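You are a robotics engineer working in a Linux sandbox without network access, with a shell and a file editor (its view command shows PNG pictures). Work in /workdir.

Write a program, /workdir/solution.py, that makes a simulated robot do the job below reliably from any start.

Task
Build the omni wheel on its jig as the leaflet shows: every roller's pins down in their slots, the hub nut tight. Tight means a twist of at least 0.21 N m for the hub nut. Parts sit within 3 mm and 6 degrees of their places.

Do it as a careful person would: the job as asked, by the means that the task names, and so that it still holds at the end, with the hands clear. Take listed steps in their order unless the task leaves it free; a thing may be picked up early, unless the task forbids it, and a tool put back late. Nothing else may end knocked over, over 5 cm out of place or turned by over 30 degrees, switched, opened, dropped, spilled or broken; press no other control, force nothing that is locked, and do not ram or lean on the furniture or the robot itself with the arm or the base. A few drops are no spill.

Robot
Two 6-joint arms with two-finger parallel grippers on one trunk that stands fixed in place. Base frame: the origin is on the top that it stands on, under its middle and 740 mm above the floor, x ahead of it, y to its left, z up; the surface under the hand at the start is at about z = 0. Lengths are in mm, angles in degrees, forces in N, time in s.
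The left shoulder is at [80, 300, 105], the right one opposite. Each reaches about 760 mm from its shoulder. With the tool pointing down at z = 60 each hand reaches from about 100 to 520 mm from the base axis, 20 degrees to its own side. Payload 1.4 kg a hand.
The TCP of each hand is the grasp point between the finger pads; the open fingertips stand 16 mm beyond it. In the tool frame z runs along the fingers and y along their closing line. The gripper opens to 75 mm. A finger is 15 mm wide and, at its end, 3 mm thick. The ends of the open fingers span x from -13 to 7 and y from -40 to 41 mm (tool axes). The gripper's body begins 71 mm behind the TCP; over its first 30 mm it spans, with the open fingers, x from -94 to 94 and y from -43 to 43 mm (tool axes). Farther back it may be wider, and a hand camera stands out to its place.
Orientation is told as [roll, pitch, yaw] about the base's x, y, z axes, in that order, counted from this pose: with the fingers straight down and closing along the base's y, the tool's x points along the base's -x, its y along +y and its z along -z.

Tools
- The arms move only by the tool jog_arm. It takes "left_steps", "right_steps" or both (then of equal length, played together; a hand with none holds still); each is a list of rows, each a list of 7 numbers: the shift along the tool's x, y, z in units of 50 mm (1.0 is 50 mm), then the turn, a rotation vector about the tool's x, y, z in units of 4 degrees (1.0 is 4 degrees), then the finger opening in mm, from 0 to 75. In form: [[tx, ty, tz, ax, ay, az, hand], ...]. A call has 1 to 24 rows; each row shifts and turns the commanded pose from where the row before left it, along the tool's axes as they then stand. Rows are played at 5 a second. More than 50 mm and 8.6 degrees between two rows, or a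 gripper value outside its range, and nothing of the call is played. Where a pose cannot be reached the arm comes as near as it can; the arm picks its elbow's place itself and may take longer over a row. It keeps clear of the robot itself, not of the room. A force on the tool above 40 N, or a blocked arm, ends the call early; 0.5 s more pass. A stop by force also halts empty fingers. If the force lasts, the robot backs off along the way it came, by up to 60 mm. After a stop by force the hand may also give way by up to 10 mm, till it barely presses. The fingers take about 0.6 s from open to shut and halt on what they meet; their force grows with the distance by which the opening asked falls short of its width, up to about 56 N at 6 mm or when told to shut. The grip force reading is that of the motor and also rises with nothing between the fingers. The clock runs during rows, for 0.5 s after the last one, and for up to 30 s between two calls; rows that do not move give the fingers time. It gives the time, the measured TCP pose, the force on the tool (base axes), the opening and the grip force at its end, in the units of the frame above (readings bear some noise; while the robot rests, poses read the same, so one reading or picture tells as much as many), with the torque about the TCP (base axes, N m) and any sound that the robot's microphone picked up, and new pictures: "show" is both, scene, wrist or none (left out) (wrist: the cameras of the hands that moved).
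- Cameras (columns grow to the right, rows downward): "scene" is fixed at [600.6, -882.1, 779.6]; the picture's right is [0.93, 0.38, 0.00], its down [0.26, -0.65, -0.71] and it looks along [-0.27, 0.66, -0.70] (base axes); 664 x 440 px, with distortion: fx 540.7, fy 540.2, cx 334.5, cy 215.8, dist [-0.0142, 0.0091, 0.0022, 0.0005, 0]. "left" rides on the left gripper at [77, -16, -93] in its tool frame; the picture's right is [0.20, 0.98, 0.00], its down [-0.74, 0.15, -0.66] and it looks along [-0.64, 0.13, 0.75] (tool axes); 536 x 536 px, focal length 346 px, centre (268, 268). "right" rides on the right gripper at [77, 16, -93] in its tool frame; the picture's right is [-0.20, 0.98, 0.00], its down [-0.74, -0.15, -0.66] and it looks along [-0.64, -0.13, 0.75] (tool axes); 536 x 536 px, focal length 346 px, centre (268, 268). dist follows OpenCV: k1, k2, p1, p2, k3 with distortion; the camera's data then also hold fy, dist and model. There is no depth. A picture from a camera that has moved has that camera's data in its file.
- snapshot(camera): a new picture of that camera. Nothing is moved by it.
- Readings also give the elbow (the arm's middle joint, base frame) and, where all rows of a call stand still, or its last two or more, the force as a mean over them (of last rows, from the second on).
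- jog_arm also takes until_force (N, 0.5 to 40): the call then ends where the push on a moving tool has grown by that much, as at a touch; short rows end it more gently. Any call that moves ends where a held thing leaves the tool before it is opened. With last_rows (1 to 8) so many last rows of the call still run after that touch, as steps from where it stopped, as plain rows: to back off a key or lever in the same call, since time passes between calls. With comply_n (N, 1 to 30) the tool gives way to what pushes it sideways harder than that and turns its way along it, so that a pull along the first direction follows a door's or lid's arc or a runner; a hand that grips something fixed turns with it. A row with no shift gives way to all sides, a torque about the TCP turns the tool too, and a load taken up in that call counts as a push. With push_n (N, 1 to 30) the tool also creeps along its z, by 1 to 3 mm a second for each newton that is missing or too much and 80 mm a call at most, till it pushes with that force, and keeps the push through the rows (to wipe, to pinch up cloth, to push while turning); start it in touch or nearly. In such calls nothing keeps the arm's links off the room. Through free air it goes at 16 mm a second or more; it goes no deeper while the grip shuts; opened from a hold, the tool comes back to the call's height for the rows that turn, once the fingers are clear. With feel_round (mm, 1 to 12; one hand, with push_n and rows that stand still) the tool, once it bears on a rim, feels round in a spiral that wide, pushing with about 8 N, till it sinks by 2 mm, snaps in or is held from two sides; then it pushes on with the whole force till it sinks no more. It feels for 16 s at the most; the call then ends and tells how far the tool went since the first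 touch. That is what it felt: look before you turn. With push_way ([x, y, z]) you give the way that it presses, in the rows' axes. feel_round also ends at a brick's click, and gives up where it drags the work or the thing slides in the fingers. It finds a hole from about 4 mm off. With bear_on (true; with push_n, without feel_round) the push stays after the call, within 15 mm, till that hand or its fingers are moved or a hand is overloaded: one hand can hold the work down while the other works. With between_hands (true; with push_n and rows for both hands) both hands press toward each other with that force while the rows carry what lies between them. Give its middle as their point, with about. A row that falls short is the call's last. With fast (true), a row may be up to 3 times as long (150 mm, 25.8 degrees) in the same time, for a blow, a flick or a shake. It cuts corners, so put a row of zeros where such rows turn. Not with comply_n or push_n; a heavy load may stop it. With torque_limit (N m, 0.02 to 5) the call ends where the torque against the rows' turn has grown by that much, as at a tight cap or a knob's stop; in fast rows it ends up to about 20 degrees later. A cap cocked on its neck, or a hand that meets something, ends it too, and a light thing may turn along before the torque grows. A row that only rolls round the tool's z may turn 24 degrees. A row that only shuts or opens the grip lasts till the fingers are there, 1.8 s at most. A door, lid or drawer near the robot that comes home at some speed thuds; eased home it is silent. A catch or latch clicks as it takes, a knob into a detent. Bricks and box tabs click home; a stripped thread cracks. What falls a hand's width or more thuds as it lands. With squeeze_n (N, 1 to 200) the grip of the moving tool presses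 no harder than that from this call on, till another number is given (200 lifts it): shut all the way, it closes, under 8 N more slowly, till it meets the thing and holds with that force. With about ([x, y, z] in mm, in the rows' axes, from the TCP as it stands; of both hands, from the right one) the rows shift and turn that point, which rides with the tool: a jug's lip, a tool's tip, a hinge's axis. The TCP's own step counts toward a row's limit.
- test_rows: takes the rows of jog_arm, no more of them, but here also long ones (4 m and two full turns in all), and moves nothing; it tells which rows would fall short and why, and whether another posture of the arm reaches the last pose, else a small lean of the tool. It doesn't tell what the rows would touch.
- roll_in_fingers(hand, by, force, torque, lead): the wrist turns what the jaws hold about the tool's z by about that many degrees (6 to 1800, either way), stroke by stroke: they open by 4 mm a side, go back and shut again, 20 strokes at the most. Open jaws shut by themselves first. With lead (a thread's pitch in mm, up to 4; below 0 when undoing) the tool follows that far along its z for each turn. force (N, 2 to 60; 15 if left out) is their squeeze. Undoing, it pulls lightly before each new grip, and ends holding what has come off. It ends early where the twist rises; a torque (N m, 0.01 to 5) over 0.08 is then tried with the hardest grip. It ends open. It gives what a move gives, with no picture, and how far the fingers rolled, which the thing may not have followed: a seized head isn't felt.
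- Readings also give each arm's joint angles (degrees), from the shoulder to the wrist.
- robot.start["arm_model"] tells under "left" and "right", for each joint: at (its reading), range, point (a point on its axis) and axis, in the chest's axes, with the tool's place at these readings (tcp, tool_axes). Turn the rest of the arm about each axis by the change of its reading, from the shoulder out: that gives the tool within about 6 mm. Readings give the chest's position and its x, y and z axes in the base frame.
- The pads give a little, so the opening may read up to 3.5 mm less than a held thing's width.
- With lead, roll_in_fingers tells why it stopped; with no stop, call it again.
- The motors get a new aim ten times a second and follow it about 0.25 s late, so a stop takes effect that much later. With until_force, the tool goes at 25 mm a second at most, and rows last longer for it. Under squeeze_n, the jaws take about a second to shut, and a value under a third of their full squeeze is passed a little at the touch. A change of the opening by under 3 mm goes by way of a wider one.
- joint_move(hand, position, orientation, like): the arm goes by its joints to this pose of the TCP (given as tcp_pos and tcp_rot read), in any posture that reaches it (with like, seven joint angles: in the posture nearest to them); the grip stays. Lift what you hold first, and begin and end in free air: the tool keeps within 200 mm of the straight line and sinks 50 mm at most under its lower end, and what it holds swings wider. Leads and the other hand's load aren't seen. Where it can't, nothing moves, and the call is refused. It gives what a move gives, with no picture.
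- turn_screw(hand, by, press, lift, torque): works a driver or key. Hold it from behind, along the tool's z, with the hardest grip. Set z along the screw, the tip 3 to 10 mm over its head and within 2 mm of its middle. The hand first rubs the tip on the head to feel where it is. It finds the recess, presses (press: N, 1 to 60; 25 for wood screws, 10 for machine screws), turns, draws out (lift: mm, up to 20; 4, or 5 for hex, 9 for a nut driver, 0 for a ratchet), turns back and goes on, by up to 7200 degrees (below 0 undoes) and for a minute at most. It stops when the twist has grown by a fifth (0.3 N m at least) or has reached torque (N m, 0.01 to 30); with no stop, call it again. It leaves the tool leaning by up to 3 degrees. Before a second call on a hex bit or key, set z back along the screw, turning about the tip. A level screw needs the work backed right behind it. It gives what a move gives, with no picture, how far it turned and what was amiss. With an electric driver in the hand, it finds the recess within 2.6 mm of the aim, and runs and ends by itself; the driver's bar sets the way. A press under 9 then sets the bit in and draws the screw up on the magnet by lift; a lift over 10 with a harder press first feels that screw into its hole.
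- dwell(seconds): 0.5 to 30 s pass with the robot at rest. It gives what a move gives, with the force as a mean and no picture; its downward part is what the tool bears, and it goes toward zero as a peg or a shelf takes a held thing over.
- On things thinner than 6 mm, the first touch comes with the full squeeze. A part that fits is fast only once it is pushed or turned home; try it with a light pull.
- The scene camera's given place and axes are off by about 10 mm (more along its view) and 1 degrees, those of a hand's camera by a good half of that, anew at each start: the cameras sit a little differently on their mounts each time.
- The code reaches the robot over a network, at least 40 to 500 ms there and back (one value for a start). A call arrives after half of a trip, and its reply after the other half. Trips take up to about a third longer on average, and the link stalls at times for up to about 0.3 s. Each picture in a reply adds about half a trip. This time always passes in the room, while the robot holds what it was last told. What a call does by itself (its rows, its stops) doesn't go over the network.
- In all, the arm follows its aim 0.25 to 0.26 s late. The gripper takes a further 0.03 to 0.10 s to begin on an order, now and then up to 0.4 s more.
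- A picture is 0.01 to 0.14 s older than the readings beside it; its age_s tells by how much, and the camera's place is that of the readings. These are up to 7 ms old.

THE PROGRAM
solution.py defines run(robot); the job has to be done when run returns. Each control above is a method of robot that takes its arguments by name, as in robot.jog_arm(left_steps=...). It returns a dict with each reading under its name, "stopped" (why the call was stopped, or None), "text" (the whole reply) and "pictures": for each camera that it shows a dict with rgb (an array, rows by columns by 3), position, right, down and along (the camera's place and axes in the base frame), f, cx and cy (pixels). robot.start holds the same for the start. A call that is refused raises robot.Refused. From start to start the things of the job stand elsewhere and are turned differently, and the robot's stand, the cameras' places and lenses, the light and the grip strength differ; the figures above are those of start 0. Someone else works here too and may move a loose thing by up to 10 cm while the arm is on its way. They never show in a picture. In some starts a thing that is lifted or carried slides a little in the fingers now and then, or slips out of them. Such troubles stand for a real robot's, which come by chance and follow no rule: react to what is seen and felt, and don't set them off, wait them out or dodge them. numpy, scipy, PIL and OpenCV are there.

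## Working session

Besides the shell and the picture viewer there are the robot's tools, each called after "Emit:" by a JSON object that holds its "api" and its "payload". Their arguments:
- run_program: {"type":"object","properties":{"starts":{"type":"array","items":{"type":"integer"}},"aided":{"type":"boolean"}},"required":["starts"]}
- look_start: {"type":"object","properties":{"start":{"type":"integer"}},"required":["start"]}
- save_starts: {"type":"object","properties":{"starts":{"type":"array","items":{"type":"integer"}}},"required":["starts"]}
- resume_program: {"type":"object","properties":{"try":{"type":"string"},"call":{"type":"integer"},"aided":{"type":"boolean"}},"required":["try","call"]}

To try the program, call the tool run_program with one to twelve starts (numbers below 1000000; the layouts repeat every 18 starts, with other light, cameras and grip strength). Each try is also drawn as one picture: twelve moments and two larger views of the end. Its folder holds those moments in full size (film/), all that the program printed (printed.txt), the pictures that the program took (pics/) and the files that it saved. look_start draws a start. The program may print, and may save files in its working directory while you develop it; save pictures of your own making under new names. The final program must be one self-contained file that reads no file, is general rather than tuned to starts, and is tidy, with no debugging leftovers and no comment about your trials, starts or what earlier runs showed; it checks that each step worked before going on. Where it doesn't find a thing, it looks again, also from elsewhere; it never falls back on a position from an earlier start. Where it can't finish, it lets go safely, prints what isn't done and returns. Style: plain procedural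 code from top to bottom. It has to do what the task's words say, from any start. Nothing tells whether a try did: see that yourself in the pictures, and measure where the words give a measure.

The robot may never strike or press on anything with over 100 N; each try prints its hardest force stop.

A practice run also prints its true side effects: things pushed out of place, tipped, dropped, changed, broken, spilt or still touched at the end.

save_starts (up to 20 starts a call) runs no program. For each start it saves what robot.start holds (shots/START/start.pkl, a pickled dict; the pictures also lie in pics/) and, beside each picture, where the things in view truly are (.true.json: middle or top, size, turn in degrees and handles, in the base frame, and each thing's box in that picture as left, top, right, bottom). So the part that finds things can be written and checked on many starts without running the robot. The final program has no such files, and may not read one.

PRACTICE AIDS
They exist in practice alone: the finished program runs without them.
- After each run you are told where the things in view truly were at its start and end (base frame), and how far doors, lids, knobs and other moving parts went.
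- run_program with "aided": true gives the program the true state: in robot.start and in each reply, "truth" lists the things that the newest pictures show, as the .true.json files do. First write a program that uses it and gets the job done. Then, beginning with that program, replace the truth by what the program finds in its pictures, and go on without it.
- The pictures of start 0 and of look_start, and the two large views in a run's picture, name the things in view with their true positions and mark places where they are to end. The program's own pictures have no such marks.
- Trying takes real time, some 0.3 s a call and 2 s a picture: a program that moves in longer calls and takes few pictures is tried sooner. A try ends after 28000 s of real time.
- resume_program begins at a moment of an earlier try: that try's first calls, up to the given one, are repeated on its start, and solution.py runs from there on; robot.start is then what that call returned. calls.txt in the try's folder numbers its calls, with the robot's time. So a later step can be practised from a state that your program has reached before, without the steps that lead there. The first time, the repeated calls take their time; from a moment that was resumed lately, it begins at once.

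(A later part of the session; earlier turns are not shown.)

Emit:
{"api": "run_program", "payload": {"starts": [43,44,54,46,40,39,41,51,48,47,38,52]}}

```text
start 43: the program ran to its end; ended at 973 s after 507 calls; force stops 0; side effects: none; picture: runs/019_start43/film.png
truly, at the start (base frame, mm): middle spoke plate middle [549.0, 195.0, 16.0], turned -116.0 degrees; cover plate middle [280.0, -105.0, 10.0], turned -159.0 degrees; roller middle [421.0, 345.0, 16.0], turned -138.0 degrees; roller middle [387.0, 314.0, 16.0], turned -138.0 degrees; roller middle [353.0, 283.0, 16.0], turned -138.0 degrees; roller middle [319.0, 252.0, 16.0], turned -138.0 degrees; roller middle [285.0, 221.0, 16.0], turned -138.0 degrees; roller middle [242.0, 52.0, 16.0], turned -146.0 degrees; roller middle [204.0, 26.0, 16.0], turned -146.0 degrees; roller middle [166.0, 0.0, 16.0], turned -146.0 degrees; roller middle [128.0, -26.0, 16.0], turned -146.0 degrees; roller middle [90.0, -52.0, 16.0], turned -146.0 degrees; hub nut middle [6.0, -103.0, 8.0], turned 21.0 degrees; roller holder middle [353.0, 283.0, 9.0], turned -138.0 degrees; wheel hub middle [383.0, 114.0, 72.0], turned -135.0 degrees; leaflet middle [526.0, -152.0, 133.0], turned -134.0 degrees
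truly, at the end (base frame, mm): middle spoke plate middle [382.0, 113.0, 70.0], turned -139.0 degrees; cover plate middle [381.0, 112.0, 88.0], turned -139.0 degrees; roller middle [340.0, 138.0, 51.0], turned 149.0 degrees; roller middle [333.0, 108.0, 75.0], turned -175.0 degrees; roller middle [393.0, 161.0, 51.0], turned -103.0 degrees; roller middle [423.0, 88.0, 75.0], turned -31.0 degrees; roller middle [418.0, 145.0, 75.0], turned -139.0 degrees; roller middle [400.0, 68.0, 51.0], turned -67.0 degrees; roller middle [430.0, 118.0, 51.0], turned -175.0 degrees; roller middle [345.0, 81.0, 51.0], turned 41.0 degrees; roller middle [371.0, 65.0, 75.0], turned -103.0 degrees; roller middle [362.0, 158.0, 75.0], turned -67.0 degrees; hub nut middle [382.0, 113.0, 105.0], turned 6.0 degrees; roller holder middle [353.0, 284.0, 9.0], turned -138.0 degrees; scorched cell middle [-354.0, -566.0, 39.0], turned -110.0 degrees; cell holder middle [-417.0, -629.0, 12.0], turned -135.0 degrees
The wheel is built; the nut took a twist of 0.49 N m.

start 44: the program ran to its end; ended at 1073 s after 596 calls; force stops 0; side effects: none; picture: runs/019_start44/film.png
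truly, at the start (base frame, mm): middle spoke plate middle [288.0, -33.0, 16.0], turned 55.0 degrees; cover plate middle [527.0, -196.0, 10.0], turned 144.0 degrees; roller middle [117.0, -51.0, 16.0], turned -75.0 degrees; roller middle [129.0, -96.0, 16.0], turned -75.0 degrees; roller middle [141.0, -140.0, 16.0], turned -75.0 degrees; roller middle [153.0, -185.0, 16.0], turned -75.0 degrees; roller middle [166.0, -229.0, 16.0], turned -75.0 degrees; roller middle [447.0, -304.0, 16.0], turned -40.0 degrees; roller middle [483.0, -333.0, 16.0], turned -40.0 degrees; roller middle [518.0, -362.0, 16.0], turned -40.0 degrees; roller middle [554.0, -392.0, 16.0], turned -40.0 degrees; roller middle [589.0, -421.0, 16.0], turned -40.0 degrees; hub nut middle [344.0, -316.0, 8.0], turned 124.0 degrees; wheel hub middle [381.0, -183.0, 72.0], turned -45.0 degrees; roller holder middle [518.0, -362.0, 9.0], turned -40.0 degrees; roller holder middle [141.0, -140.0, 9.0], turned -75.0 degrees
truly, at the end (base frame, mm): middle spoke plate middle [382.0, -184.0, 70.0], turned 24.0 degrees; cover plate middle [383.0, -185.0, 88.0], turned -48.0 degrees; roller middle [386.0, -232.0, 75.0], turned -84.0 degrees; roller middle [334.0, -174.0, 51.0], turned -12.0 degrees; roller middle [426.0, -164.0, 51.0], turned -156.0 degrees; roller middle [415.0, -220.0, 51.0], turned -48.0 degrees; roller middle [337.0, -204.0, 75.0], turned -156.0 degrees; roller middle [376.0, -135.0, 51.0], turned -84.0 degrees; roller middle [358.0, -226.0, 51.0], turned -120.0 degrees; roller middle [429.0, -194.0, 75.0], turned 168.0 degrees; roller middle [349.0, -147.0, 75.0], turned 132.0 degrees; roller middle [406.0, -141.0, 75.0], turned 60.0 degrees; hub nut middle [382.0, -184.0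, 105.0], turned -21.0 degrees; roller holder middle [142.0, -140.0, 9.0], turned -75.0 degrees; leaflet middle [625.0, -1.0, 133.0], turned -43.0 degrees; wheel hub middle [381.0, -183.0, 72.0], turned -48.0 degrees
The wheel is built; the nut took a twist of 0.52 N m.

start 54: the program ran to its end; ended at 1023 s after 575 calls; force stops 0; side effects: none; picture: runs/019_start54/film.png
truly, at the start (base frame, mm): middle spoke plate middle [311.0, -1.0, 16.0], turned 127.0 degrees; cover plate middle [575.0, -194.0, 10.0], turned -48.0 degrees; roller middle [183.0, -127.0, 16.0], turned -47.0 degrees; roller middle [215.0, -161.0, 16.0], turned -47.0 degrees; roller middle [246.0, -195.0, 16.0], turned -47.0 degrees; roller middle [277.0, -229.0, 16.0], turned -47.0 degrees; roller middle [308.0, -262.0, 16.0], turned -47.0 degrees; roller middle [463.0, -328.0, 16.0], turned -32.0 degrees; roller middle [502.0, -352.0, 16.0], turned -32.0 degrees; roller middle [541.0, -376.0, 16.0], turned -32.0 degrees; roller middle [580.0, -400.0, 16.0], turned -32.0 degrees; roller middle [619.0, -425.0, 16.0], turned -32.0 degrees; hub nut middle [614.0, -293.0, 8.0], turned 165.0 degrees; wheel hub middle [416.0, -147.0, 72.0], turned -45.0 degrees; roller holder middle [541.0, -376.0, 9.0], turned -32.0 degrees; roller holder middle [246.0, -195.0, 9.0], turned -47.0 degrees
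truly, at the end (base frame, mm): middle spoke plate middle [417.0, -149.0, 70.0], turned 94.0 degrees; cover plate middle [419.0, -148.0, 88.0], turned 22.0 degrees; roller middle [413.0, -99.0, 51.0], turned -85.0 degrees; roller middle [449.0, -186.0, 51.0], turned -49.0 degrees; roller middle [421.0, -197.0, 75.0], turned -86.0 degrees; roller middle [392.0, -190.0, 51.0], turned -121.0 degrees; roller middle [372.0, -167.0, 75.0], turned -158.0 degrees; roller middle [386.0, -111.0, 75.0], turned -50.0 degrees; roller middle [443.0, -107.0, 75.0], turned -122.0 degrees; roller middle [465.0, -160.0, 75.0], turned 166.0 degrees; hub nut middle [417.0, -148.0, 105.0], turned 152.0 degrees; roller holder middle [246.0, -195.0, 9.0], turned -47.0 degrees; leaflet middle [582.0, 113.0, 133.0], turned -42.0 degrees
The wheel is built; the nut took a twist of 0.49 N m.

start 46: the program ran to its end; ended at 993 s after 533 calls; force stops 0; side effects: none; picture: runs/019_start46/film.png
truly, at the start (base frame, mm): middle spoke plate middle [553.0, 268.0, 16.0], turned -124.0 degrees; cover plate middle [312.0, -81.0, 10.0], turned -72.0 degrees; roller middle [431.0, 323.0, 16.0], turned -161.0 degrees; roller middle [387.0, 308.0, 16.0], turned -161.0 degrees; roller middle [344.0, 293.0, 16.0], turned -161.0 degrees; roller middle [300.0, 277.0, 16.0], turned -161.0 degrees; roller middle [257.0, 262.0, 16.0], turned -161.0 degrees; roller middle [249.0, 66.0, 16.0], turned -148.0 degrees; roller middle [210.0, 42.0, 16.0], turned -148.0 degrees; roller middle [170.0, 18.0, 16.0], turned -148.0 degrees; roller middle [131.0, -6.0, 16.0], turned -148.0 degrees; roller middle [92.0, -30.0, 16.0], turned -148.0 degrees; hub nut middle [185.0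, -212.0, 8.0], turned 151.0 degrees; roller holder middle [344.0, 293.0, 9.0], turned -161.0 degrees; wheel hub middle [383.0, 114.0, 72.0], turned -135.0 degrees; leaflet middle [569.0, -120.0, 133.0], turned -139.0 degrees
truly, at the end (base frame, mm): middle spoke plate middle [382.0, 113.0, 70.0], turned -137.0 degrees; cover plate middle [382.0, 111.0, 88.0], turned -65.0 degrees; roller middle [339.0, 137.0, 51.0], turned -29.0 degrees; roller middle [346.0, 80.0, 51.0], turned -137.0 degrees; roller middle [430.0, 119.0, 51.0], turned -173.0 degrees; roller middle [402.0, 69.0, 51.0], turned -65.0 degrees; roller middle [333.0, 107.0, 75.0], turned -173.0 degrees; roller middle [424.0, 89.0, 75.0], turned -29.0 degrees; roller middle [418.0, 146.0, 75.0], turned -138.0 degrees; roller middle [362.0, 157.0, 75.0], turned -65.0 degrees; roller middle [392.0, 161.0, 51.0], turned -101.0 degrees; roller middle [372.0, 65.0, 75.0], turned -102.0 degrees; hub nut middle [382.0, 113.0, 105.0], turned 147.0 degrees; roller holder middle [344.0, 293.0, 9.0], turned -161.0 degrees; roller holder middle [172.0, 18.0, 9.0], turned -148.0 degrees; leaflet middle [569.0, -120.0, 133.0], turned -139.0 degrees
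The wheel is built; the nut took a twist of 0.49 N m.

start 40: the program ran to its end; ended at 1137 s after 561 calls; force stops 0; side effects: none; picture: runs/019_start40/film.png
truly, at the start (base frame, mm): middle spoke plate middle [533.0, 236.0, 16.0], turned -132.0 degrees; cover plate middle [385.0, -28.0, 10.0], turned 135.0 degrees; roller middle [465.0, 409.0, 16.0], turned -121.0 degrees; roller middle [441.0, 369.0, 16.0], turned -121.0 degrees; roller middle [418.0, 330.0, 16.0], turned -121.0 degrees; roller middle [394.0, 290.0, 16.0], turned -121.0 degrees; roller middle [371.0, 251.0, 16.0], turned -121.0 degrees; roller middle [288.0, 53.0, 16.0], turned -130.0 degrees; roller middle [258.0, 18.0, 16.0], turned -130.0 degrees; roller middle [228.0, -17.0, 16.0], turned -130.0 degrees; roller middle [199.0, -52.0, 16.0], turned -130.0 degrees; roller middle [169.0, -88.0, 16.0], turned -130.0 degrees; hub nut middle [162.0, -191.0, 8.0], turned -25.0 degrees; roller holder middle [418.0, 330.0, 9.0], turned -121.0 degrees; wheel hub middle [383.0, 114.0, 72.0], turned -135.0 degrees; leaflet middle [541.0, -153.0, 133.0], turned -131.0 degrees
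truly, at the end (base frame, mm): middle spoke plate middle [381.0, 113.0, 70.0], turned -138.0 degrees; cover plate middle [380.0, 114.0, 88.0], turned 150.0 degrees; roller middle [424.0, 88.0, 75.0], turned -30.0 degrees; roller middle [402.0, 69.0, 51.0], turned -65.0 degrees; roller middle [430.0, 118.0, 51.0], turned -173.0 degrees; roller middle [333.0, 108.0, 75.0], turned -174.0 degrees; roller middle [339.0, 137.0, 51.0], turned 151.0 degrees; roller middle [418.0, 145.0, 75.0], turned -138.0 degrees; roller middle [392.0, 161.0, 51.0], turned -101.0 degrees; roller middle [371.0, 65.0, 75.0], turned -102.0 degrees; roller middle [346.0, 80.0, 51.0], turned -137.0 degrees; roller middle [362.0, 158.0, 75.0], turned -66.0 degrees; hub nut middle [382.0, 113.0, 105.0], turned -20.0 degrees; roller holder middle [419.0, 331.0, 9.0], turned -121.0 degrees; wheel hub middle [383.0, 114.0, 72.0], turned -137.0 degrees
The wheel is built; the nut took a twist of 0.53 N m.

start 39: the program ran to its end; ended at 1069 s after 511 calls; force stops 0; side effects: none; picture: runs/019_start39/film.png
truly, at the start (base frame, mm): middle spoke plate middle [674.0, 277.0, 16.0], turned -129.0 degrees; cover plate middle [299.0, -38.0, 10.0], turned 24.0 degrees; roller middle [421.0, 325.0, 16.0], turned -145.0 degrees; roller middle [384.0, 298.0, 16.0], turned -145.0 degrees; roller middle [346.0, 272.0, 16.0], turned -145.0 degrees; roller middle [309.0, 245.0, 16.0], turned -145.0 degrees; roller middle [271.0, 219.0, 16.0], turned -145.0 degrees; roller middle [227.0, 163.0, 16.0], turned -133.0 degrees; roller middle [196.0, 129.0, 16.0], turned -133.0 degrees; roller middle [165.0, 96.0, 16.0], turned -133.0 degrees; roller middle [133.0, 62.0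, 16.0], turned -133.0 degrees; roller middle [102.0, 28.0, 16.0], turned -133.0 degrees; hub nut middle [77.0, -89.0, 8.0], turned -26.0 degrees; roller holder middle [346.0, 272.0, 9.0], turned -145.0 degrees; wheel hub middle [383.0, 114.0, 72.0], turned -135.0 degrees; roller holder middle [165.0, 96.0, 9.0], turned -133.0 degrees
truly, at the end (base frame, mm): middle spoke plate middle [382.0, 113.0, 70.0], turned -137.0 degrees; cover plate middle [382.0, 114.0, 88.0], turned 79.0 degrees; roller middle [392.0, 161.0, 51.0], turned -102.0 degrees; roller middle [340.0, 137.0, 51.0], turned -30.0 degrees; roller middle [430.0, 118.0, 51.0], turned -173.0 degrees; roller middle [418.0, 146.0, 75.0], turned -137.0 degrees; roller middle [362.0, 158.0, 75.0], turned -65.0 degrees; roller middle [346.0, 80.0, 51.0], turned -137.0 degrees; roller middle [424.0, 89.0, 75.0], turned -29.0 degrees; roller middle [402.0, 69.0, 51.0], turned -65.0 degrees; roller middle [333.0, 107.0, 75.0], turned -173.0 degrees; roller middle [372.0, 65.0, 75.0], turned -101.0 degrees; hub nut middle [382.0, 113.0, 105.0], turned 16.0 degrees; roller holder middle [347.0, 273.0, 9.0], turned -145.0 degrees; roller holder middle [165.0, 97.0, 9.0], turned -133.0 degrees; wheel hub middle [383.0, 114.0, 72.0], turned -138.0 degrees
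The wheel is built; the nut took a twist of 0.47 N m.

start 41: the program ran to its end; ended at 1262 s after 638 calls; force stops 0; side effects: none; picture: runs/019_start41/film.png
truly, at the start (base frame, mm): middle spoke plate middle [729.0, 2.0, 16.0], turned 104.0 degrees; cover plate middle [202.0, -130.0, 10.0], turned 166.0 degrees; roller middle [606.0, 126.0, 16.0], turned 174.0 degrees; roller middle [560.0, 131.0, 16.0], turned 174.0 degrees; roller middle [514.0, 136.0, 16.0], turned 174.0 degrees; roller middle [469.0, 141.0, 16.0], turned 174.0 degrees; roller middle [423.0, 147.0, 16.0], turned 174.0 degrees; roller middle [297.0, 15.0, 16.0], turned -173.0 degrees; roller middle [252.0, 9.0, 16.0], turned -173.0 degrees; roller middle [206.0, 3.0, 16.0], turned -173.0 degrees; roller middle [160.0, -2.0, 16.0], turned -173.0 degrees; roller middle [115.0, -8.0, 16.0], turned -173.0 degrees; hub nut middle [65.0, 81.0, 8.0], turned 48.0 degrees; leaflet middle [355.0, -348.0, 133.0], turned -173.0 degrees; wheel hub middle [401.0, -40.0, 72.0], turned 180.0 degrees; roller holder middle [514.0, 136.0, 9.0], turned 174.0 degrees
truly, at the end (base frame, mm): middle spoke plate middle [400.0, -40.0, 70.0], turned 106.0 degrees; cover plate middle [399.0, -40.0, 88.0], turned 178.0 degrees; roller middle [413.0, -87.0, 75.0], turned -74.0 degrees; roller middle [362.0, -10.0, 75.0], turned 141.0 degrees; roller middle [417.0, 6.0, 75.0], turned -110.0 degrees; roller middle [388.0, 7.0, 51.0], turned -75.0 degrees; roller middle [351.0, -38.0, 51.0], turned 177.0 degrees; roller middle [383.0, -86.0, 51.0], turned 69.0 degrees; roller middle [360.0, -67.0, 75.0], turned -146.0 degrees; roller middle [449.0, -42.0, 75.0], turned -2.0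 degrees; roller middle [438.0, -71.0, 51.0], turned 141.0 degrees; hub nut middle [400.0, -40.0, 105.0], turned -14.0 degrees; leaflet middle [355.0, -348.0, 133.0], turned -173.0 degrees; wheel hub middle [401.0, -40.0, 72.0], turned 177.0 degrees; roller holder middle [207.0, 3.0, 9.0], turned -173.0 degrees; roller holder middle [512.0, 137.0, 9.0], turned 174.0 degrees
The wheel is built; the nut took a twist of 0.45 N m.

start 51: the program ran to its end; ended at 978 s after 568 calls; force stops 0; side effects: none; picture: runs/019_start51/film.png
truly, at the start (base frame, mm): middle spoke plate middle [232.0, 141.0, 16.0], turned 35.0 degrees; cover plate middle [481.0, 142.0, 10.0], turned 95.0 degrees; roller middle [199.0, -67.0, 16.0], turned -22.0 degrees; roller middle [241.0, -84.0, 16.0], turned -22.0 degrees; roller middle [284.0, -101.0, 16.0], turned -22.0 degrees; roller middle [327.0, -119.0, 16.0], turned -22.0 degrees; roller middle [369.0, -136.0, 16.0], turned -22.0 degrees; roller middle [467.0, -136.0, 16.0], turned 11.0 degrees; roller middle [512.0, -127.0, 16.0], turned 11.0 degrees; roller middle [557.0, -119.0, 16.0], turned 11.0 degrees; roller middle [603.0, -110.0, 16.0], turned 11.0 degrees; roller middle [648.0, -101.0, 16.0], turned 11.0 degrees; hub nut middle [742.0, 240.0, 8.0], turned -52.0 degrees; leaflet middle [400.0, 355.0, 133.0], turned -3.0 degrees; wheel hub middle [399.0, 40.0, 72.0], turned 0.0 degrees; roller holder middle [284.0, -101.0, 9.0], turned -22.0 degrees
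truly, at the end (base frame, mm): middle spoke plate middle [400.0, 40.0, 70.0], turned 71.0 degrees; cover plate middle [401.0, 42.0, 88.0], turned 71.0 degrees; roller middle [417.0, 86.0, 51.0], turned 70.0 degrees; roller middle [387.0, 87.0, 75.0], turned 107.0 degrees; roller middle [449.0, 39.0, 51.0], turned -2.0 degrees; roller middle [414.0, -7.0, 51.0], turned -74.0 degrees; roller middle [361.0, 70.0, 51.0], turned -38.0 degrees; roller middle [360.0, 13.0, 51.0], turned 34.0 degrees; roller middle [439.0, 11.0, 75.0], turned -37.0 degrees; roller middle [351.0, 41.0, 75.0], turned 179.0 degrees; roller middle [440.0, 68.0, 75.0], turned 35.0 degrees; roller middle [384.0, -6.0, 75.0], turned 71.0 degrees; hub nut middle [400.0, 40.0, 105.0], turned -119.0 degrees; leaflet middle [400.0, 355.0, 133.0], turned -3.0 degrees; wheel hub middle [398.0, 40.0, 72.0], turned -2.0 degrees; roller holder middle [286.0, -102.0, 9.0], turned -22.0 degrees
The wheel is built; the nut took a twist of 0.52 N m.

start 48: the program ran to its end; ended at 956 s after 534 calls; force stops 0; side effects: none; picture: runs/019_start48/film.png
truly, at the start (base frame, mm): middle spoke plate middle [302.0, 20.0, 16.0], turned -59.0 degrees; cover plate middle [642.0, -339.0, 10.0], turned 173.0 degrees; roller middle [170.0, -79.0, 16.0], turned -82.0 degrees; roller middle [176.0, -124.0, 16.0], turned -82.0 degrees; roller middle [183.0, -170.0, 16.0], turned -82.0 degrees; roller middle [189.0, -215.0, 16.0], turned -82.0 degrees; roller middle [362.0, -276.0, 16.0], turned -54.0 degrees; roller middle [389.0, -314.0, 16.0], turned -54.0 degrees; roller middle [416.0, -351.0, 16.0], turned -54.0 degrees; roller middle [443.0, -388.0, 16.0], turned -54.0 degrees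; roller middle [470.0, -426.0, 16.0], turned -54.0 degrees; hub nut middle [519.0, -172.0, 8.0], turned -35.0 degrees; roller holder middle [416.0, -351.0, 9.0], turned -54.0 degrees; wheel hub middle [416.0, -147.0, 72.0], turned -45.0 degrees; roller holder middle [183.0, -170.0, 9.0], turned -82.0 degrees; leaflet middle [560.0, 116.0, 133.0], turned -50.0 degrees
truly, at the end (base frame, mm): middle spoke plate middle [417.0, -148.0, 70.0], turned -120.0 degrees; cover plate middle [416.0, -148.0, 88.0], turned 168.0 degrees; roller middle [373.0, -169.0, 75.0], turned -156.0 degrees; roller middle [393.0, -191.0, 51.0], turned -120.0 degrees; roller middle [370.0, -139.0, 51.0], turned -11.0 degrees; roller middle [465.0, -159.0, 75.0], turned 168.0 degrees; roller middle [442.0, -106.0, 75.0], turned -120.0 degrees; roller middle [423.0, -197.0, 75.0], turned -84.0 degrees; roller middle [462.0, -128.0, 51.0], turned -155.0 degrees; roller middle [385.0, -112.0, 75.0], turned -48.0 degrees; hub nut middle [417.0, -149.0, 105.0], turned -145.0 degrees; roller holder middle [184.0, -170.0, 9.0], turned -82.0 degrees; roller holder middle [416.0, -351.0, 9.0], turned -54.0 degrees; wheel hub middle [416.0, -148.0, 72.0], turned -47.0 degrees
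The wheel is built; the nut took a twist of 0.53 N m.

start 47: the program ran to its end; ended at 922 s after 479 calls; force stops 0; side effects: none; picture: runs/019_start47/film.png
truly, at the start (base frame, mm): middle spoke plate middle [317.0, 79.0, 16.0], turned -59.0 degrees; cover plate middle [549.0, -252.0, 10.0], turned -8.0 degrees; roller middle [88.0, 39.0, 16.0], turned -44.0 degrees; roller middle [121.0, 7.0, 16.0], turned -44.0 degrees; roller middle [154.0, -25.0, 16.0], turned -44.0 degrees; roller middle [187.0, -57.0, 16.0], turned -44.0 degrees; roller middle [220.0, -89.0, 16.0], turned -44.0 degrees; roller middle [364.0, -275.0, 16.0], turned -44.0 degrees; roller middle [397.0, -306.0, 16.0], turned -44.0 degrees; roller middle [430.0, -338.0, 16.0], turned -44.0 degrees; roller middle [464.0, -370.0, 16.0], turned -44.0 degrees; roller middle [497.0, -401.0, 16.0], turned -44.0 degrees; hub nut middle [500.0, -62.0, 8.0], turned -52.0 degrees; roller holder middle [430.0, -338.0, 9.0], turned -44.0 degrees; wheel hub middle [381.0, -112.0, 72.0], turned -45.0 degrees; roller holder middle [154.0, -25.0, 9.0], turned -44.0 degrees
truly, at the end (base frame, mm): middle spoke plate middle [382.0, -113.0, 70.0], turned -121.0 degrees; cover plate middle [383.0, -113.0, 88.0], turned 23.0 degrees; roller middle [407.0, -71.0, 75.0], turned 59.0 degrees; roller middle [429.0, -125.0, 75.0], turned -13.0 degrees; roller middle [386.0, -162.0, 75.0], turned -85.0 degrees; roller middle [427.0, -94.0, 51.0], turned -157.0 degrees; roller middle [414.0, -150.0, 51.0], turned -49.0 degrees; roller middle [334.0, -102.0, 51.0], turned -13.0 degrees; roller middle [377.0, -65.0, 51.0], turned -85.0 degrees; roller middle [357.0, -155.0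, 51.0], turned -121.0 degrees; roller middle [337.0, -133.0, 75.0], turned 23.0 degrees; roller middle [350.0, -77.0, 75.0], turned -49.0 degrees; hub nut middle [382.0, -113.0, 105.0], turned -29.0 degrees; roller holder middle [156.0, -27.0, 9.0], turned -44.0 degrees; wheel hub middle [381.0, -112.0, 72.0], turned -49.0 degrees; roller holder middle [431.0, -339.0, 9.0], turned -44.0 degrees
The wheel is built; the nut took a twist of 0.47 N m.

start 38: the program ran to its end; ended at 1037 s after 514 calls; force stops 0; side effects: none; picture: runs/019_start38/film.png
truly, at the start (base frame, mm): middle spoke plate middle [606.0, 301.0, 16.0], turned -8.0 degrees; cover plate middle [315.0, 1.0, 10.0], turned -1.0 degrees; roller middle [555.0, 461.0, 16.0], turned -156.0 degrees; roller middle [513.0, 442.0, 16.0], turned -156.0 degrees; roller middle [471.0, 423.0, 16.0], turned -156.0 degrees; roller middle [429.0, 404.0, 16.0], turned -156.0 degrees; roller middle [387.0, 385.0, 16.0], turned -156.0 degrees; roller middle [266.0, 144.0, 16.0], turned -165.0 degrees; roller middle [221.0, 133.0, 16.0], turned -165.0 degrees; roller middle [177.0, 121.0, 16.0], turned -165.0 degrees; roller middle [132.0, 109.0, 16.0], turned -165.0 degrees; roller middle [88.0, 97.0, 16.0], turned -165.0 degrees; hub nut middle [345.0, -170.0, 8.0], turned 57.0 degrees; wheel hub middle [383.0, 185.0, 72.0], turned -135.0 degrees; roller holder middle [471.0, 423.0, 9.0], turned -156.0 degrees; roller holder middle [177.0, 121.0, 9.0], turned -165.0 degrees
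truly, at the end (base frame, mm): middle spoke plate middle [381.0, 184.0, 70.0], turned 7.0 degrees; cover plate middle [382.0, 183.0, 88.0], turned -66.0 degrees; roller middle [418.0, 217.0, 75.0], turned 42.0 degrees; roller middle [362.0, 228.0, 75.0], turned -66.0 degrees; roller middle [346.0, 151.0, 51.0], turned -137.0 degrees; roller middle [333.0, 179.0, 75.0], turned -173.0 degrees; roller middle [402.0, 139.0, 51.0], turned -65.0 degrees; roller middle [430.0, 189.0, 51.0], turned -173.0 degrees; roller middle [339.0, 208.0, 51.0], turned -29.0 degrees; roller middle [424.0, 159.0, 75.0], turned -29.0 degrees; roller middle [372.0, 136.0, 75.0], turned -101.0 degrees; hub nut middle [382.0, 184.0, 105.0], turned 50.0 degrees; roller holder middle [177.0, 121.0, 9.0], turned -165.0 degrees; leaflet middle [582.0, -36.0, 133.0], turned -133.0 degrees; roller holder middle [470.0, 423.0, 9.0], turned -156.0 degrees
The wheel is built; the nut took a twist of 0.51 N m.

start 52: the program ran to its end; ended at 1079 s after 581 calls; force stops 0; side effects: none; picture: runs/019_start52/film.png
truly, at the start (base frame, mm): middle spoke plate middle [341.0, -1.0, 16.0], turned -60.0 degrees; cover plate middle [565.0, -299.0, 10.0], turned -46.0 degrees; roller middle [116.0, -162.0, 16.0], turned -12.0 degrees; roller middle [161.0, -171.0, 16.0], turned -12.0 degrees; roller middle [206.0, -180.0, 16.0], turned -12.0 degrees; roller middle [251.0, -190.0, 16.0], turned -12.0 degrees; roller middle [296.0, -199.0, 16.0], turned -12.0 degrees; roller middle [353.0, -298.0, 16.0], turned -61.0 degrees; roller middle [375.0, -338.0, 16.0], turned -61.0 degrees; roller middle [397.0, -378.0, 16.0], turned -61.0 degrees; roller middle [420.0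, -418.0, 16.0], turned -61.0 degrees; roller middle [442.0, -458.0, 16.0], turned -61.0 degrees; hub nut middle [777.0, -272.0, 8.0], turned -158.0 degrees; roller holder middle [397.0, -378.0, 9.0], turned -61.0 degrees; wheel hub middle [416.0, -147.0, 72.0], turned -45.0 degrees; roller holder middle [206.0, -180.0, 9.0], turned -12.0 degrees
truly, at the end (base frame, mm): middle spoke plate middle [417.0, -148.0, 70.0], turned -119.0 degrees; cover plate middle [418.0, -149.0, 88.0], turned -47.0 degrees; roller middle [465.0, -158.0, 75.0], turned -11.0 degrees; roller middle [441.0, -105.0, 75.0], turned 61.0 degrees; roller middle [369.0, -139.0, 51.0], turned -11.0 degrees; roller middle [373.0, -168.0, 75.0], turned -155.0 degrees; roller middle [394.0, -191.0, 51.0], turned -119.0 degrees; roller middle [423.0, -197.0, 75.0], turned -83.0 degrees; roller middle [384.0, -112.0, 75.0], turned -47.0 degrees; roller middle [412.0, -100.0, 51.0], turned -82.0 degrees; hub nut middle [417.0, -148.0, 105.0], turned -170.0 degrees; roller holder middle [398.0, -380.0, 9.0], turned -61.0 degrees; roller holder middle [207.0, -181.0, 9.0], turned -12.0 degrees; wheel hub middle [416.0, -147.0, 72.0], turned -46.0 degrees
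The wheel is built; the nut took a twist of 0.47 N m.
```

```bash
cd /workdir/w; python3 st1.py 019 | cut -c1-420; ls ../runs/019_start47 | grep -v "^v\|^cp"; ls ../runs/019_start47/film
```

```text
38 looks [8, 5, 7, 6, 5, 12, 6, 4, 5, 5, 4, 7, 9] p70:RELAY p155held[ 2.8  1.4 -1. ]
39 looks [5, 4, 4, 6, 8, 8, 4, 4, 6, 9, 9, 8, 6] p66:RELAY p138:STRAY p177:left the
40 looks [11, 6, 9, 5, 7, 7, 8, 15, 18, 17, 8, 6, 7] p174:STRAY p190held[ 0.8 -3.5 -2.3] p211:left the
41 looks [10, 5, 6, 5, 7, 8, 5, 7, 9, 6, 20, 10, 7] p71:STRAY p75:not where p81:pulled p83:RELAY p94:left the p94:PUT ASIDE p183:STRAY p202:not where
43 looks [8, 4, 7, 5, 6, 7, 9, 5, 6, 9, 5, 7, 5] p48:not where p135:STRAY
44 looks [15, 6, 12, 6, 14, 7, 15, 7, 17, 16, 11, 7, 6] p37:not where p121slid[ 3.5  0.2 -3.4] p195held[ 0.4 -3.4  0.9] p227:left the
46 looks [6, 6, 10, 6, 10, 7, 6, 7, 7, 9, 8, 7, 7] p132moved9 p144:STRAY
47 looks [7, 6, 6, 4, 4, 8, 5, 6, 5, 4, 5, 9, 9] p114:not where
48 looks [4, 5, 5, 4, 7, 8, 5, 7, 5, 7, 6, 7, 9] p63:STRAY p130:RELAY
51 looks [5, 5, 9, 7, 6, 12, 6, 6, 10, 9, 7, 8, 16] p165:pulled p206:left the
52 looks [7, 15, 8, 6, 22, 8, 9, 6, 7, 6, 16, 8, 10] p96moved8 p172:STRAY p195:pulled
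54 looks [4, 7, 10, 6, 6, 13, 7, 5, 6, 7, 6, 9, 9] p70:STRAY p75:PUT ASIDE p77:left the p152:STRAY p155:RELAY p158:left the
calls.txt
dbg.pkl
film
film.png
log.txt
pics
printed.txt
solution.py
00_0s.png
01_39s.png
02_77s.png
03_101s.png
04_149s.png
05_217s.png
06_304s.png
07_427s.png
08_596s.png
09_700s.png
10_821s.png
11_922s.png
```

View /workdir/runs/019_start47/film.png

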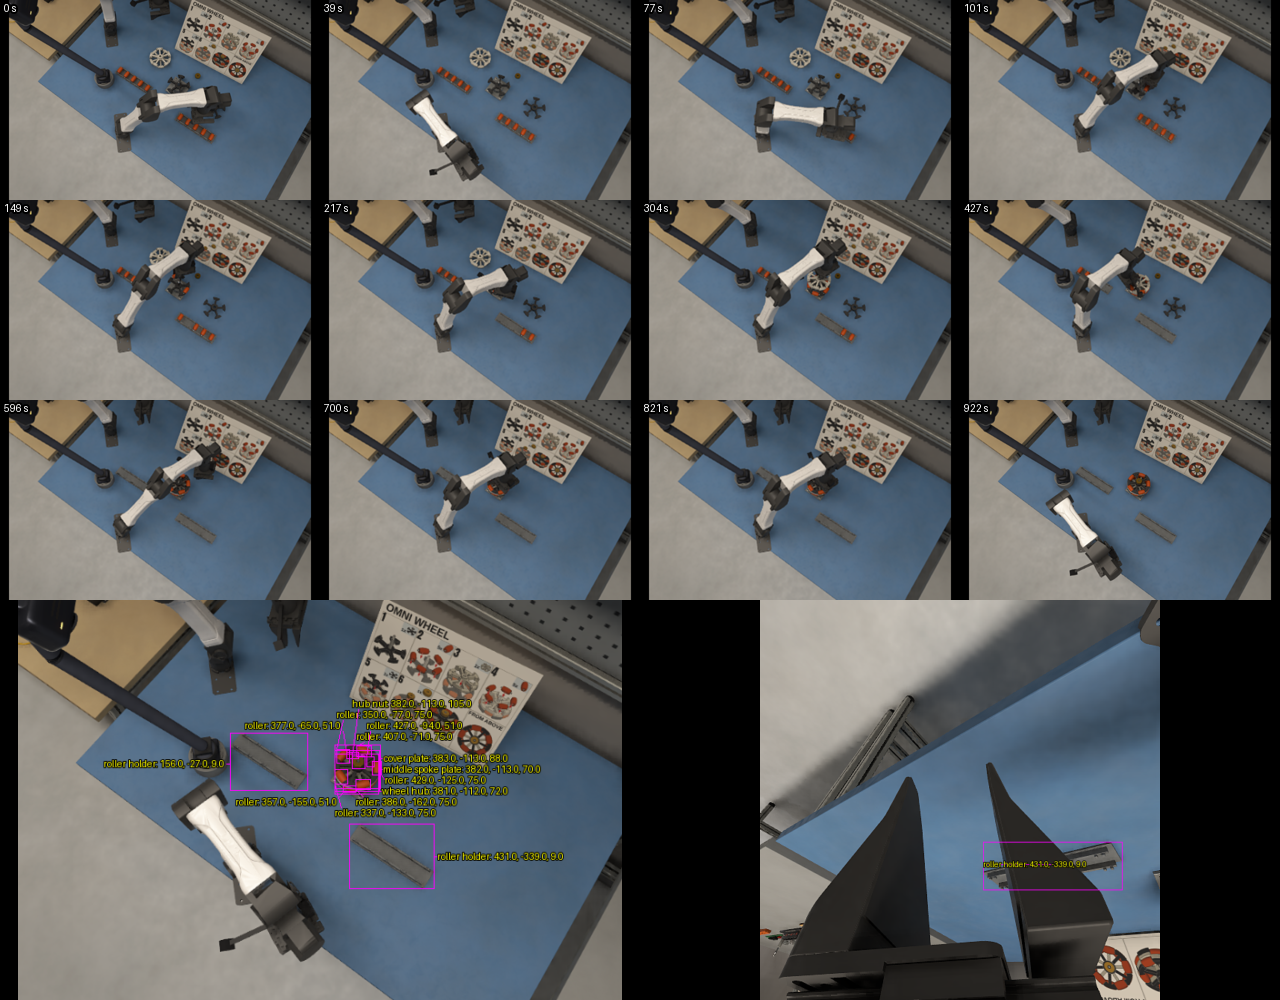

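```bash
cd /workdir/runs; for s in 47 43; do grep -E " nut |twist|turned|calib" 019_start$s/log.txt | cut -c1-170 | awk 'NR<4 || /twist/ || NR%3==0' | tail -22; echo; done
```

```text
 583.7 c334 p139 CHECKPOINT nut cpu 40
 595.9 c340 p142 take nut [ -3.5   1.7 -11.6  -0.0  -0.1   0.3] at [503.4 -59.9  -0.1] [ 0.0 -0.0  1.0]
 638.6 c367 p153 STRAYS nut []
 644.7 c370 p154 IN PLACE nut [-0.0 -0.3  8.4  0.8 -0.7 -0.0]
 658.0 c376 p155 IN PLACE nut [ 0.1  0.1  7.0 -1.0  0.7  0.0]
 679.7 c383 p156 turned False -0.02 28.60 [   2.7   -0.2    0.3    0.7   -0.6 -179.4]
 698.5 c390 p157 turned False 0.02 28.20 [   3.7    0.0   -3.1    0.8    0.2 -179.5]
 719.0 c397 p158 turned False 0.05 28.20 [   2.6    0.2    0.1    0.3   -0.8 -179.6]
 741.0 c406 p159 turned False -0.01 28.50 [   2.5    0.4   -1.0    0.0   -0.3 -179.6]
 761.3 c414 p160 turned False 0.03 28.60 [   2.5    0.3   -1.1    0.2    0.0 -179.5]
 780.0 c421 p161 turned False 0.02 28.60 [   2.7   -0.2   -2.2    0.2   -0.2 -179.4]
 800.8 c428 p162 turned False 0.04 28.60 [   1.8   -0.1   -0.3    0.0   -0.6 -179.6]
 821.1 c436 p163 turned False 0.05 28.70 [   2.6    0.3   -1.1    0.3   -0.4 -179.6]
 840.9 c443 p164 turned False 0.00 28.30 [   1.6    0.1   -1.6    0.0   -0.4 -179.5]
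 861.9 c451 p165 turned False 0.02 28.70 [   2.5    0.5   -0.7    0.0   -0.5 -179.5]
 884.1 c460 p166 turned False 0.04 28.40 [   2.5    0.1   -1.5    0.2   -0.4 -179.5]
 899.1 c467 p167 turned True -0.06 28.30 [ -0.8   0.7  -0.8   0.3   0.6 -33.9]
 906.5 c472 p168   twist 4 0.18 -2.21 28.30
 908.2 c473 p168   twist 8 0.26 -5.50 28.30
 909.9 c474 p168   twist 12 0.35 -9.09 28.30
 911.6 c475 p168   twist 16 0.38 -13.08 28.30
 913.3 c476 p168   twist 20 0.47 -16.35 28.30

 711.3 c403 p161 turned False 0.04 28.80 [   2.2    0.6   -1.2   -0.0   -0.2 -143.7]
 726.6 c408 p162 turned False 0.05 28.60 [   2.2    0.3   -0.2   -0.2   -0.4 -143.7]
 741.8 c414 p163 turned False 0.00 28.50 [   1.8    0.5    0.3   -0.3   -0.4 -143.7]
 760.2 c420 p164 turned False 0.02 29.10 [   2.9    0.7    0.5   -0.1   -0.4 -143.5]
 774.7 c425 p165 turned False 0.02 28.90 [   1.8    0.3    1.5   -0.5   -0.6 -143.4]
 792.6 c432 p166 turned False -0.01 28.80 [   2.3    0.7    0.0   -0.1   -0.5 -143.8]
 808.8 c438 p167 turned False 0.03 28.70 [   3.6    1.2   -0.2    0.1   -0.2 -143.6]
 826.6 c445 p168 turned False 0.02 29.10 [   2.0    0.8   -0.0   -0.3   -0.5 -143.8]
 845.9 c452 p169 turned False 0.04 29.30 [   2.4    0.5    0.7   -0.3   -0.6 -143.5]
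 861.8 c458 p170 turned False -0.01 28.80 [   2.0    0.7    0.7   -0.3   -0.4 -143.8]
 883.4 c466 p171 turned False -0.00 28.70 [   3.9    1.1    1.1   -0.1   -0.4 -143.6]
 899.2 c472 p172 turned False 0.03 28.70 [   3.2    1.2    0.3   -0.3   -0.3 -143.6]
 915.2 c478 p173 turned False 0.01 28.90 [   2.5    0.7    0.9   -0.4   -0.4 -143.8]
 934.0 c486 p174 turned False 0.01 28.90 [   3.3    1.0    0.4   -0.3   -0.4 -143.5]
 946.5 c492 p175 turned True -0.07 28.30 [ -0.3  -0.1   1.5  -0.3   0.3 -26.0]
 955.2 c498 p176   twist 4 0.10 -2.57 28.60
 956.9 c499 p176   twist 8 0.12 -6.35 28.60
 958.6 c500 p176   twist 12 0.20 -9.94 28.60
 960.3 c501 p176   twist 16 0.24 -13.70 28.60
 962.0 c502 p176   twist 20 0.23 -17.11 28.60
 963.7 c503 p176   twist 24 0.39 -21.10 28.60
 965.3 c504 p176   twist 28 0.49 -24.42 28.60
```

```bash
cd /workdir/runs; grep -h -B3 -A6 "left the" 019_start{39,40,41,54}/log.txt | cut -c1-210; grep -B8 -A3 "PUT ASIDE" 019_start54/log.txt | cut -c1-210
```

```text
1029.7 c495 p177 nut None [381.2 111.1   0.6  -0.2  -0.0   4.9]
1029.7 c495 p177 IN PLACE nut [-0.1 -0.3  0.6  0.7 -0.4  0.0]
1034.1 c497 p177 regrip [-0.1 -0.1 -0.2  0.4 -0.3  0.1] 28.50
1039.9 c498 p177 STOP stopped in row 21 (left hand): the held thing left the tool; the commanded pose is now the measured one [] 0.00 [ 0.9 -0.5  0.0]
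1039.9 c498 p177 turned True -0.02 0.00 [ -10.3  -17.5    0.0   -4.4   -3.9 -129.2]
1047.0 c501 p178 nut None [381.3 111.4   0.6  -0.2  -0.1   6.8]
1047.0 c501 p178 IN PLACE nut [ 0.1 -0.1  0.2  0.8 -0.4 -0.0]
1054.7 c505 p178 regrip [1.1 1.1 0.2 0.4 0.3 0.3] 28.90
1056.6 c506 p178   twist 4 0.27 -1.77 28.90
1058.5 c507 p178   twist 8 0.36 -4.46 28.90
--
1093.6 c544 p211 nut None [383.2 110.3   0.5  -0.3  -0.1   4.0]
1093.6 c544 p211 IN PLACE nut [ 0.4 -0.2  0.8  0.8 -0.5 -0.0]
1095.9 c545 p211 regrip [-0.2 -0.4  1.2  0.1 -0.2 -0.2] 28.40
1104.1 c546 p211 STOP stopped in row 24 (left hand): the held thing left the tool; the commanded pose is now the measured one [] 0.00 [ 0.5  0.1 -0.3]
1104.1 c546 p211 turned True -0.00 0.00 [ -13.2   -5.2    1.0   -4.7   -1.3 -163.0]
1113.0 c550 p212 nut None [383.7 110.1   0.4  -0.3  -0.2   7.5]
1113.0 c550 p212 IN PLACE nut [-0.0 -0.6  0.9  0.7 -0.3  0.0]
1118.9 c553 p212 regrip [ 2.6  0.7 -0.5  0.9 -0.6  0.0] 28.50
1120.7 c554 p212   twist 4 0.00 -3.47 28.50
1122.6 c555 p212   twist 8 0.19 -6.23 27.90
--
 453.9 c237 p93 take settled [ 0.4  0.0  0.7 -0.9  0.5  0.2] [62.9 58.4 34.9 73.2  3.7 13.9]
 458.1 c240 p94 held 24.80 [ 2.4 -0.7 -0.2 -0.3 -1.9 -0.9]
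 458.1 c240 p94 travel right [ 38.0  38.0  44.0  85.0  -2.0 -12.0] 3
 461.2 c241 p94 STOP stopped in row 10 (right hand): the held thing left the tool; the commanded pose is now the measured one [] 0.20 [-0.9  2.1 -0.1]
 461.2 c241 p94 PUT ASIDE False
 464.5 c245 p96 travel right [29.0 22.0 74.0 77.0 -1.0 99.0] 1
 470.4 c247 p97 travel right [38.0 28.0 54.0 82.0 -0.0 -0.0] 1
 475.8 c249 p98 STRAYS middle []
 475.8 c249 p98 travel right [29.0 22.0 74.0 77.0 -1.0 99.0] 1
 481.0 c251 p99 SEATED [-0.3 -0.3 -1.4  0.0  2.3 -0.4] 0.99
--
 292.2 c178 p75 SHUN right [50.8 28.1 86.7 55.7 -0.5 -5.1]
 292.2 c178 p75 PUT ASIDE True
 294.2 c179 p75 travel right [-38.0  40.0  64.0  67.0   1.0  -2.0] 3
 311.4 c189 p77 STOP stopped in row 4 (right hand): the held thing left the tool; the commanded pose is now the measured one [] 33.30 [0.4 0.1 0.1]
 311.4 c191 p79 travel right [12.0 11.0 88.0 72.0 -2.0 97.0] 1
 315.9 c193 p80 travel right [23.0 18.0 70.0 77.0 -0.0 -0.0] 2
 321.1 c195 p81 STRAYS middle []
 321.1 c195 p81 travel right [12.0 11.0 88.0 72.0 -2.0 97.0] 3
 326.4 c197 p82 SEATED [-1.2 -0.4 -1.1  0.0  3.0 -0.4] 0.99
 326.4 c197 p82 SEATED [-0.0 -0.6  1.9  0.0  0.3  0.6] 0.90
--
 621.8 c379 p157 take settled [ 0.1 -0.7 -0.0  0.2  0.5 -0.1] [ 11.0  55.2  45.2  61.9  -8.8 -24.4]
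 625.3 c382 p158 held 35.10 [ 0.5 -0.4  2.5 -0.9 -0.4  0.6]
 625.3 c382 p158 travel right [-25.0  -1.0 123.0  38.0  -1.0  -0.0] 2
 629.2 c383 p158 STOP stopped in row 16 (right hand): the held thing left the tool; the commanded pose is now the measured one [] 0.00 [-0.5  0.3 -0.3]
 632.9 c386 p159 CHECKPOINT cover cpu 41
 632.9 c386 p159 travel right [-30.0  15.0  89.0  77.0  -0.0  30.0] 1
 635.7 c388 p160 PLAN cover 2.17 [ 446.7 -392.7    6.4] 0
 635.7 c388 p160 travel right [-19.0  25.0  84.0  66.0   3.0  72.0] 1
 639.0 c390 p161 take cover [ -1.7  -3.4 -47.1   0.5   0.1   0.3] at [ 449.3 -390.8    7.4] [0.1 0.1 1.0]
 641.4 c392 p162 take cover [-1.8  0.3 -6.9  0.2 -0.0  0.1] at [ 449.0 -390.3    7.7] [0.1 0.1 1.0]
 278.4 c169 p72 travel right [50.0 25.0 81.0 64.0 -1.0 -5.0] 3
 284.7 c172 p73 take middle [ -1.6  -1.9 -43.6   0.3   0.1   1.4] at [306.8  -0.3   3.4] [0.0 0.0 1.0]
 286.9 c174 p74 take middle [-1.1  1.3 -7.7  0.1 -0.1 -0.0] at [307.2  -0.8   3.3] [0.0 0.0 1.0]
 288.8 c175 p74 take settled [-0.0  0.4  1.1 -0.6  0.0  0.1] [50.9 28.1 86.7 55.7 -0.5 -5.1]
 292.2 c178 p75 held 24.10 [ 0.3  0.4 -0.5 -0.0 -1.5 -0.1]
 292.2 c178 p75 SHUN right [50.8 28.1 86.7 55.7 -0.5 -5.1]
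 292.2 c178 p75 SHUN right [50.8 28.1 86.7 55.7 -0.5 -5.1]
 292.2 c178 p75 SHUN right [50.8 28.1 86.7 55.7 -0.5 -5.1]
 292.2 c178 p75 PUT ASIDE True
 294.2 c179 p75 travel right [-38.0  40.0  64.0  67.0   1.0  -2.0] 3
 311.4 c189 p77 STOP stopped in row 4 (right hand): the held thing left the tool; the commanded pose is now the measured one [] 33.30 [0.4 0.1 0.1]
 311.4 c191 p79 travel right [12.0 11.0 88.0 72.0 -2.0 97.0] 1
```

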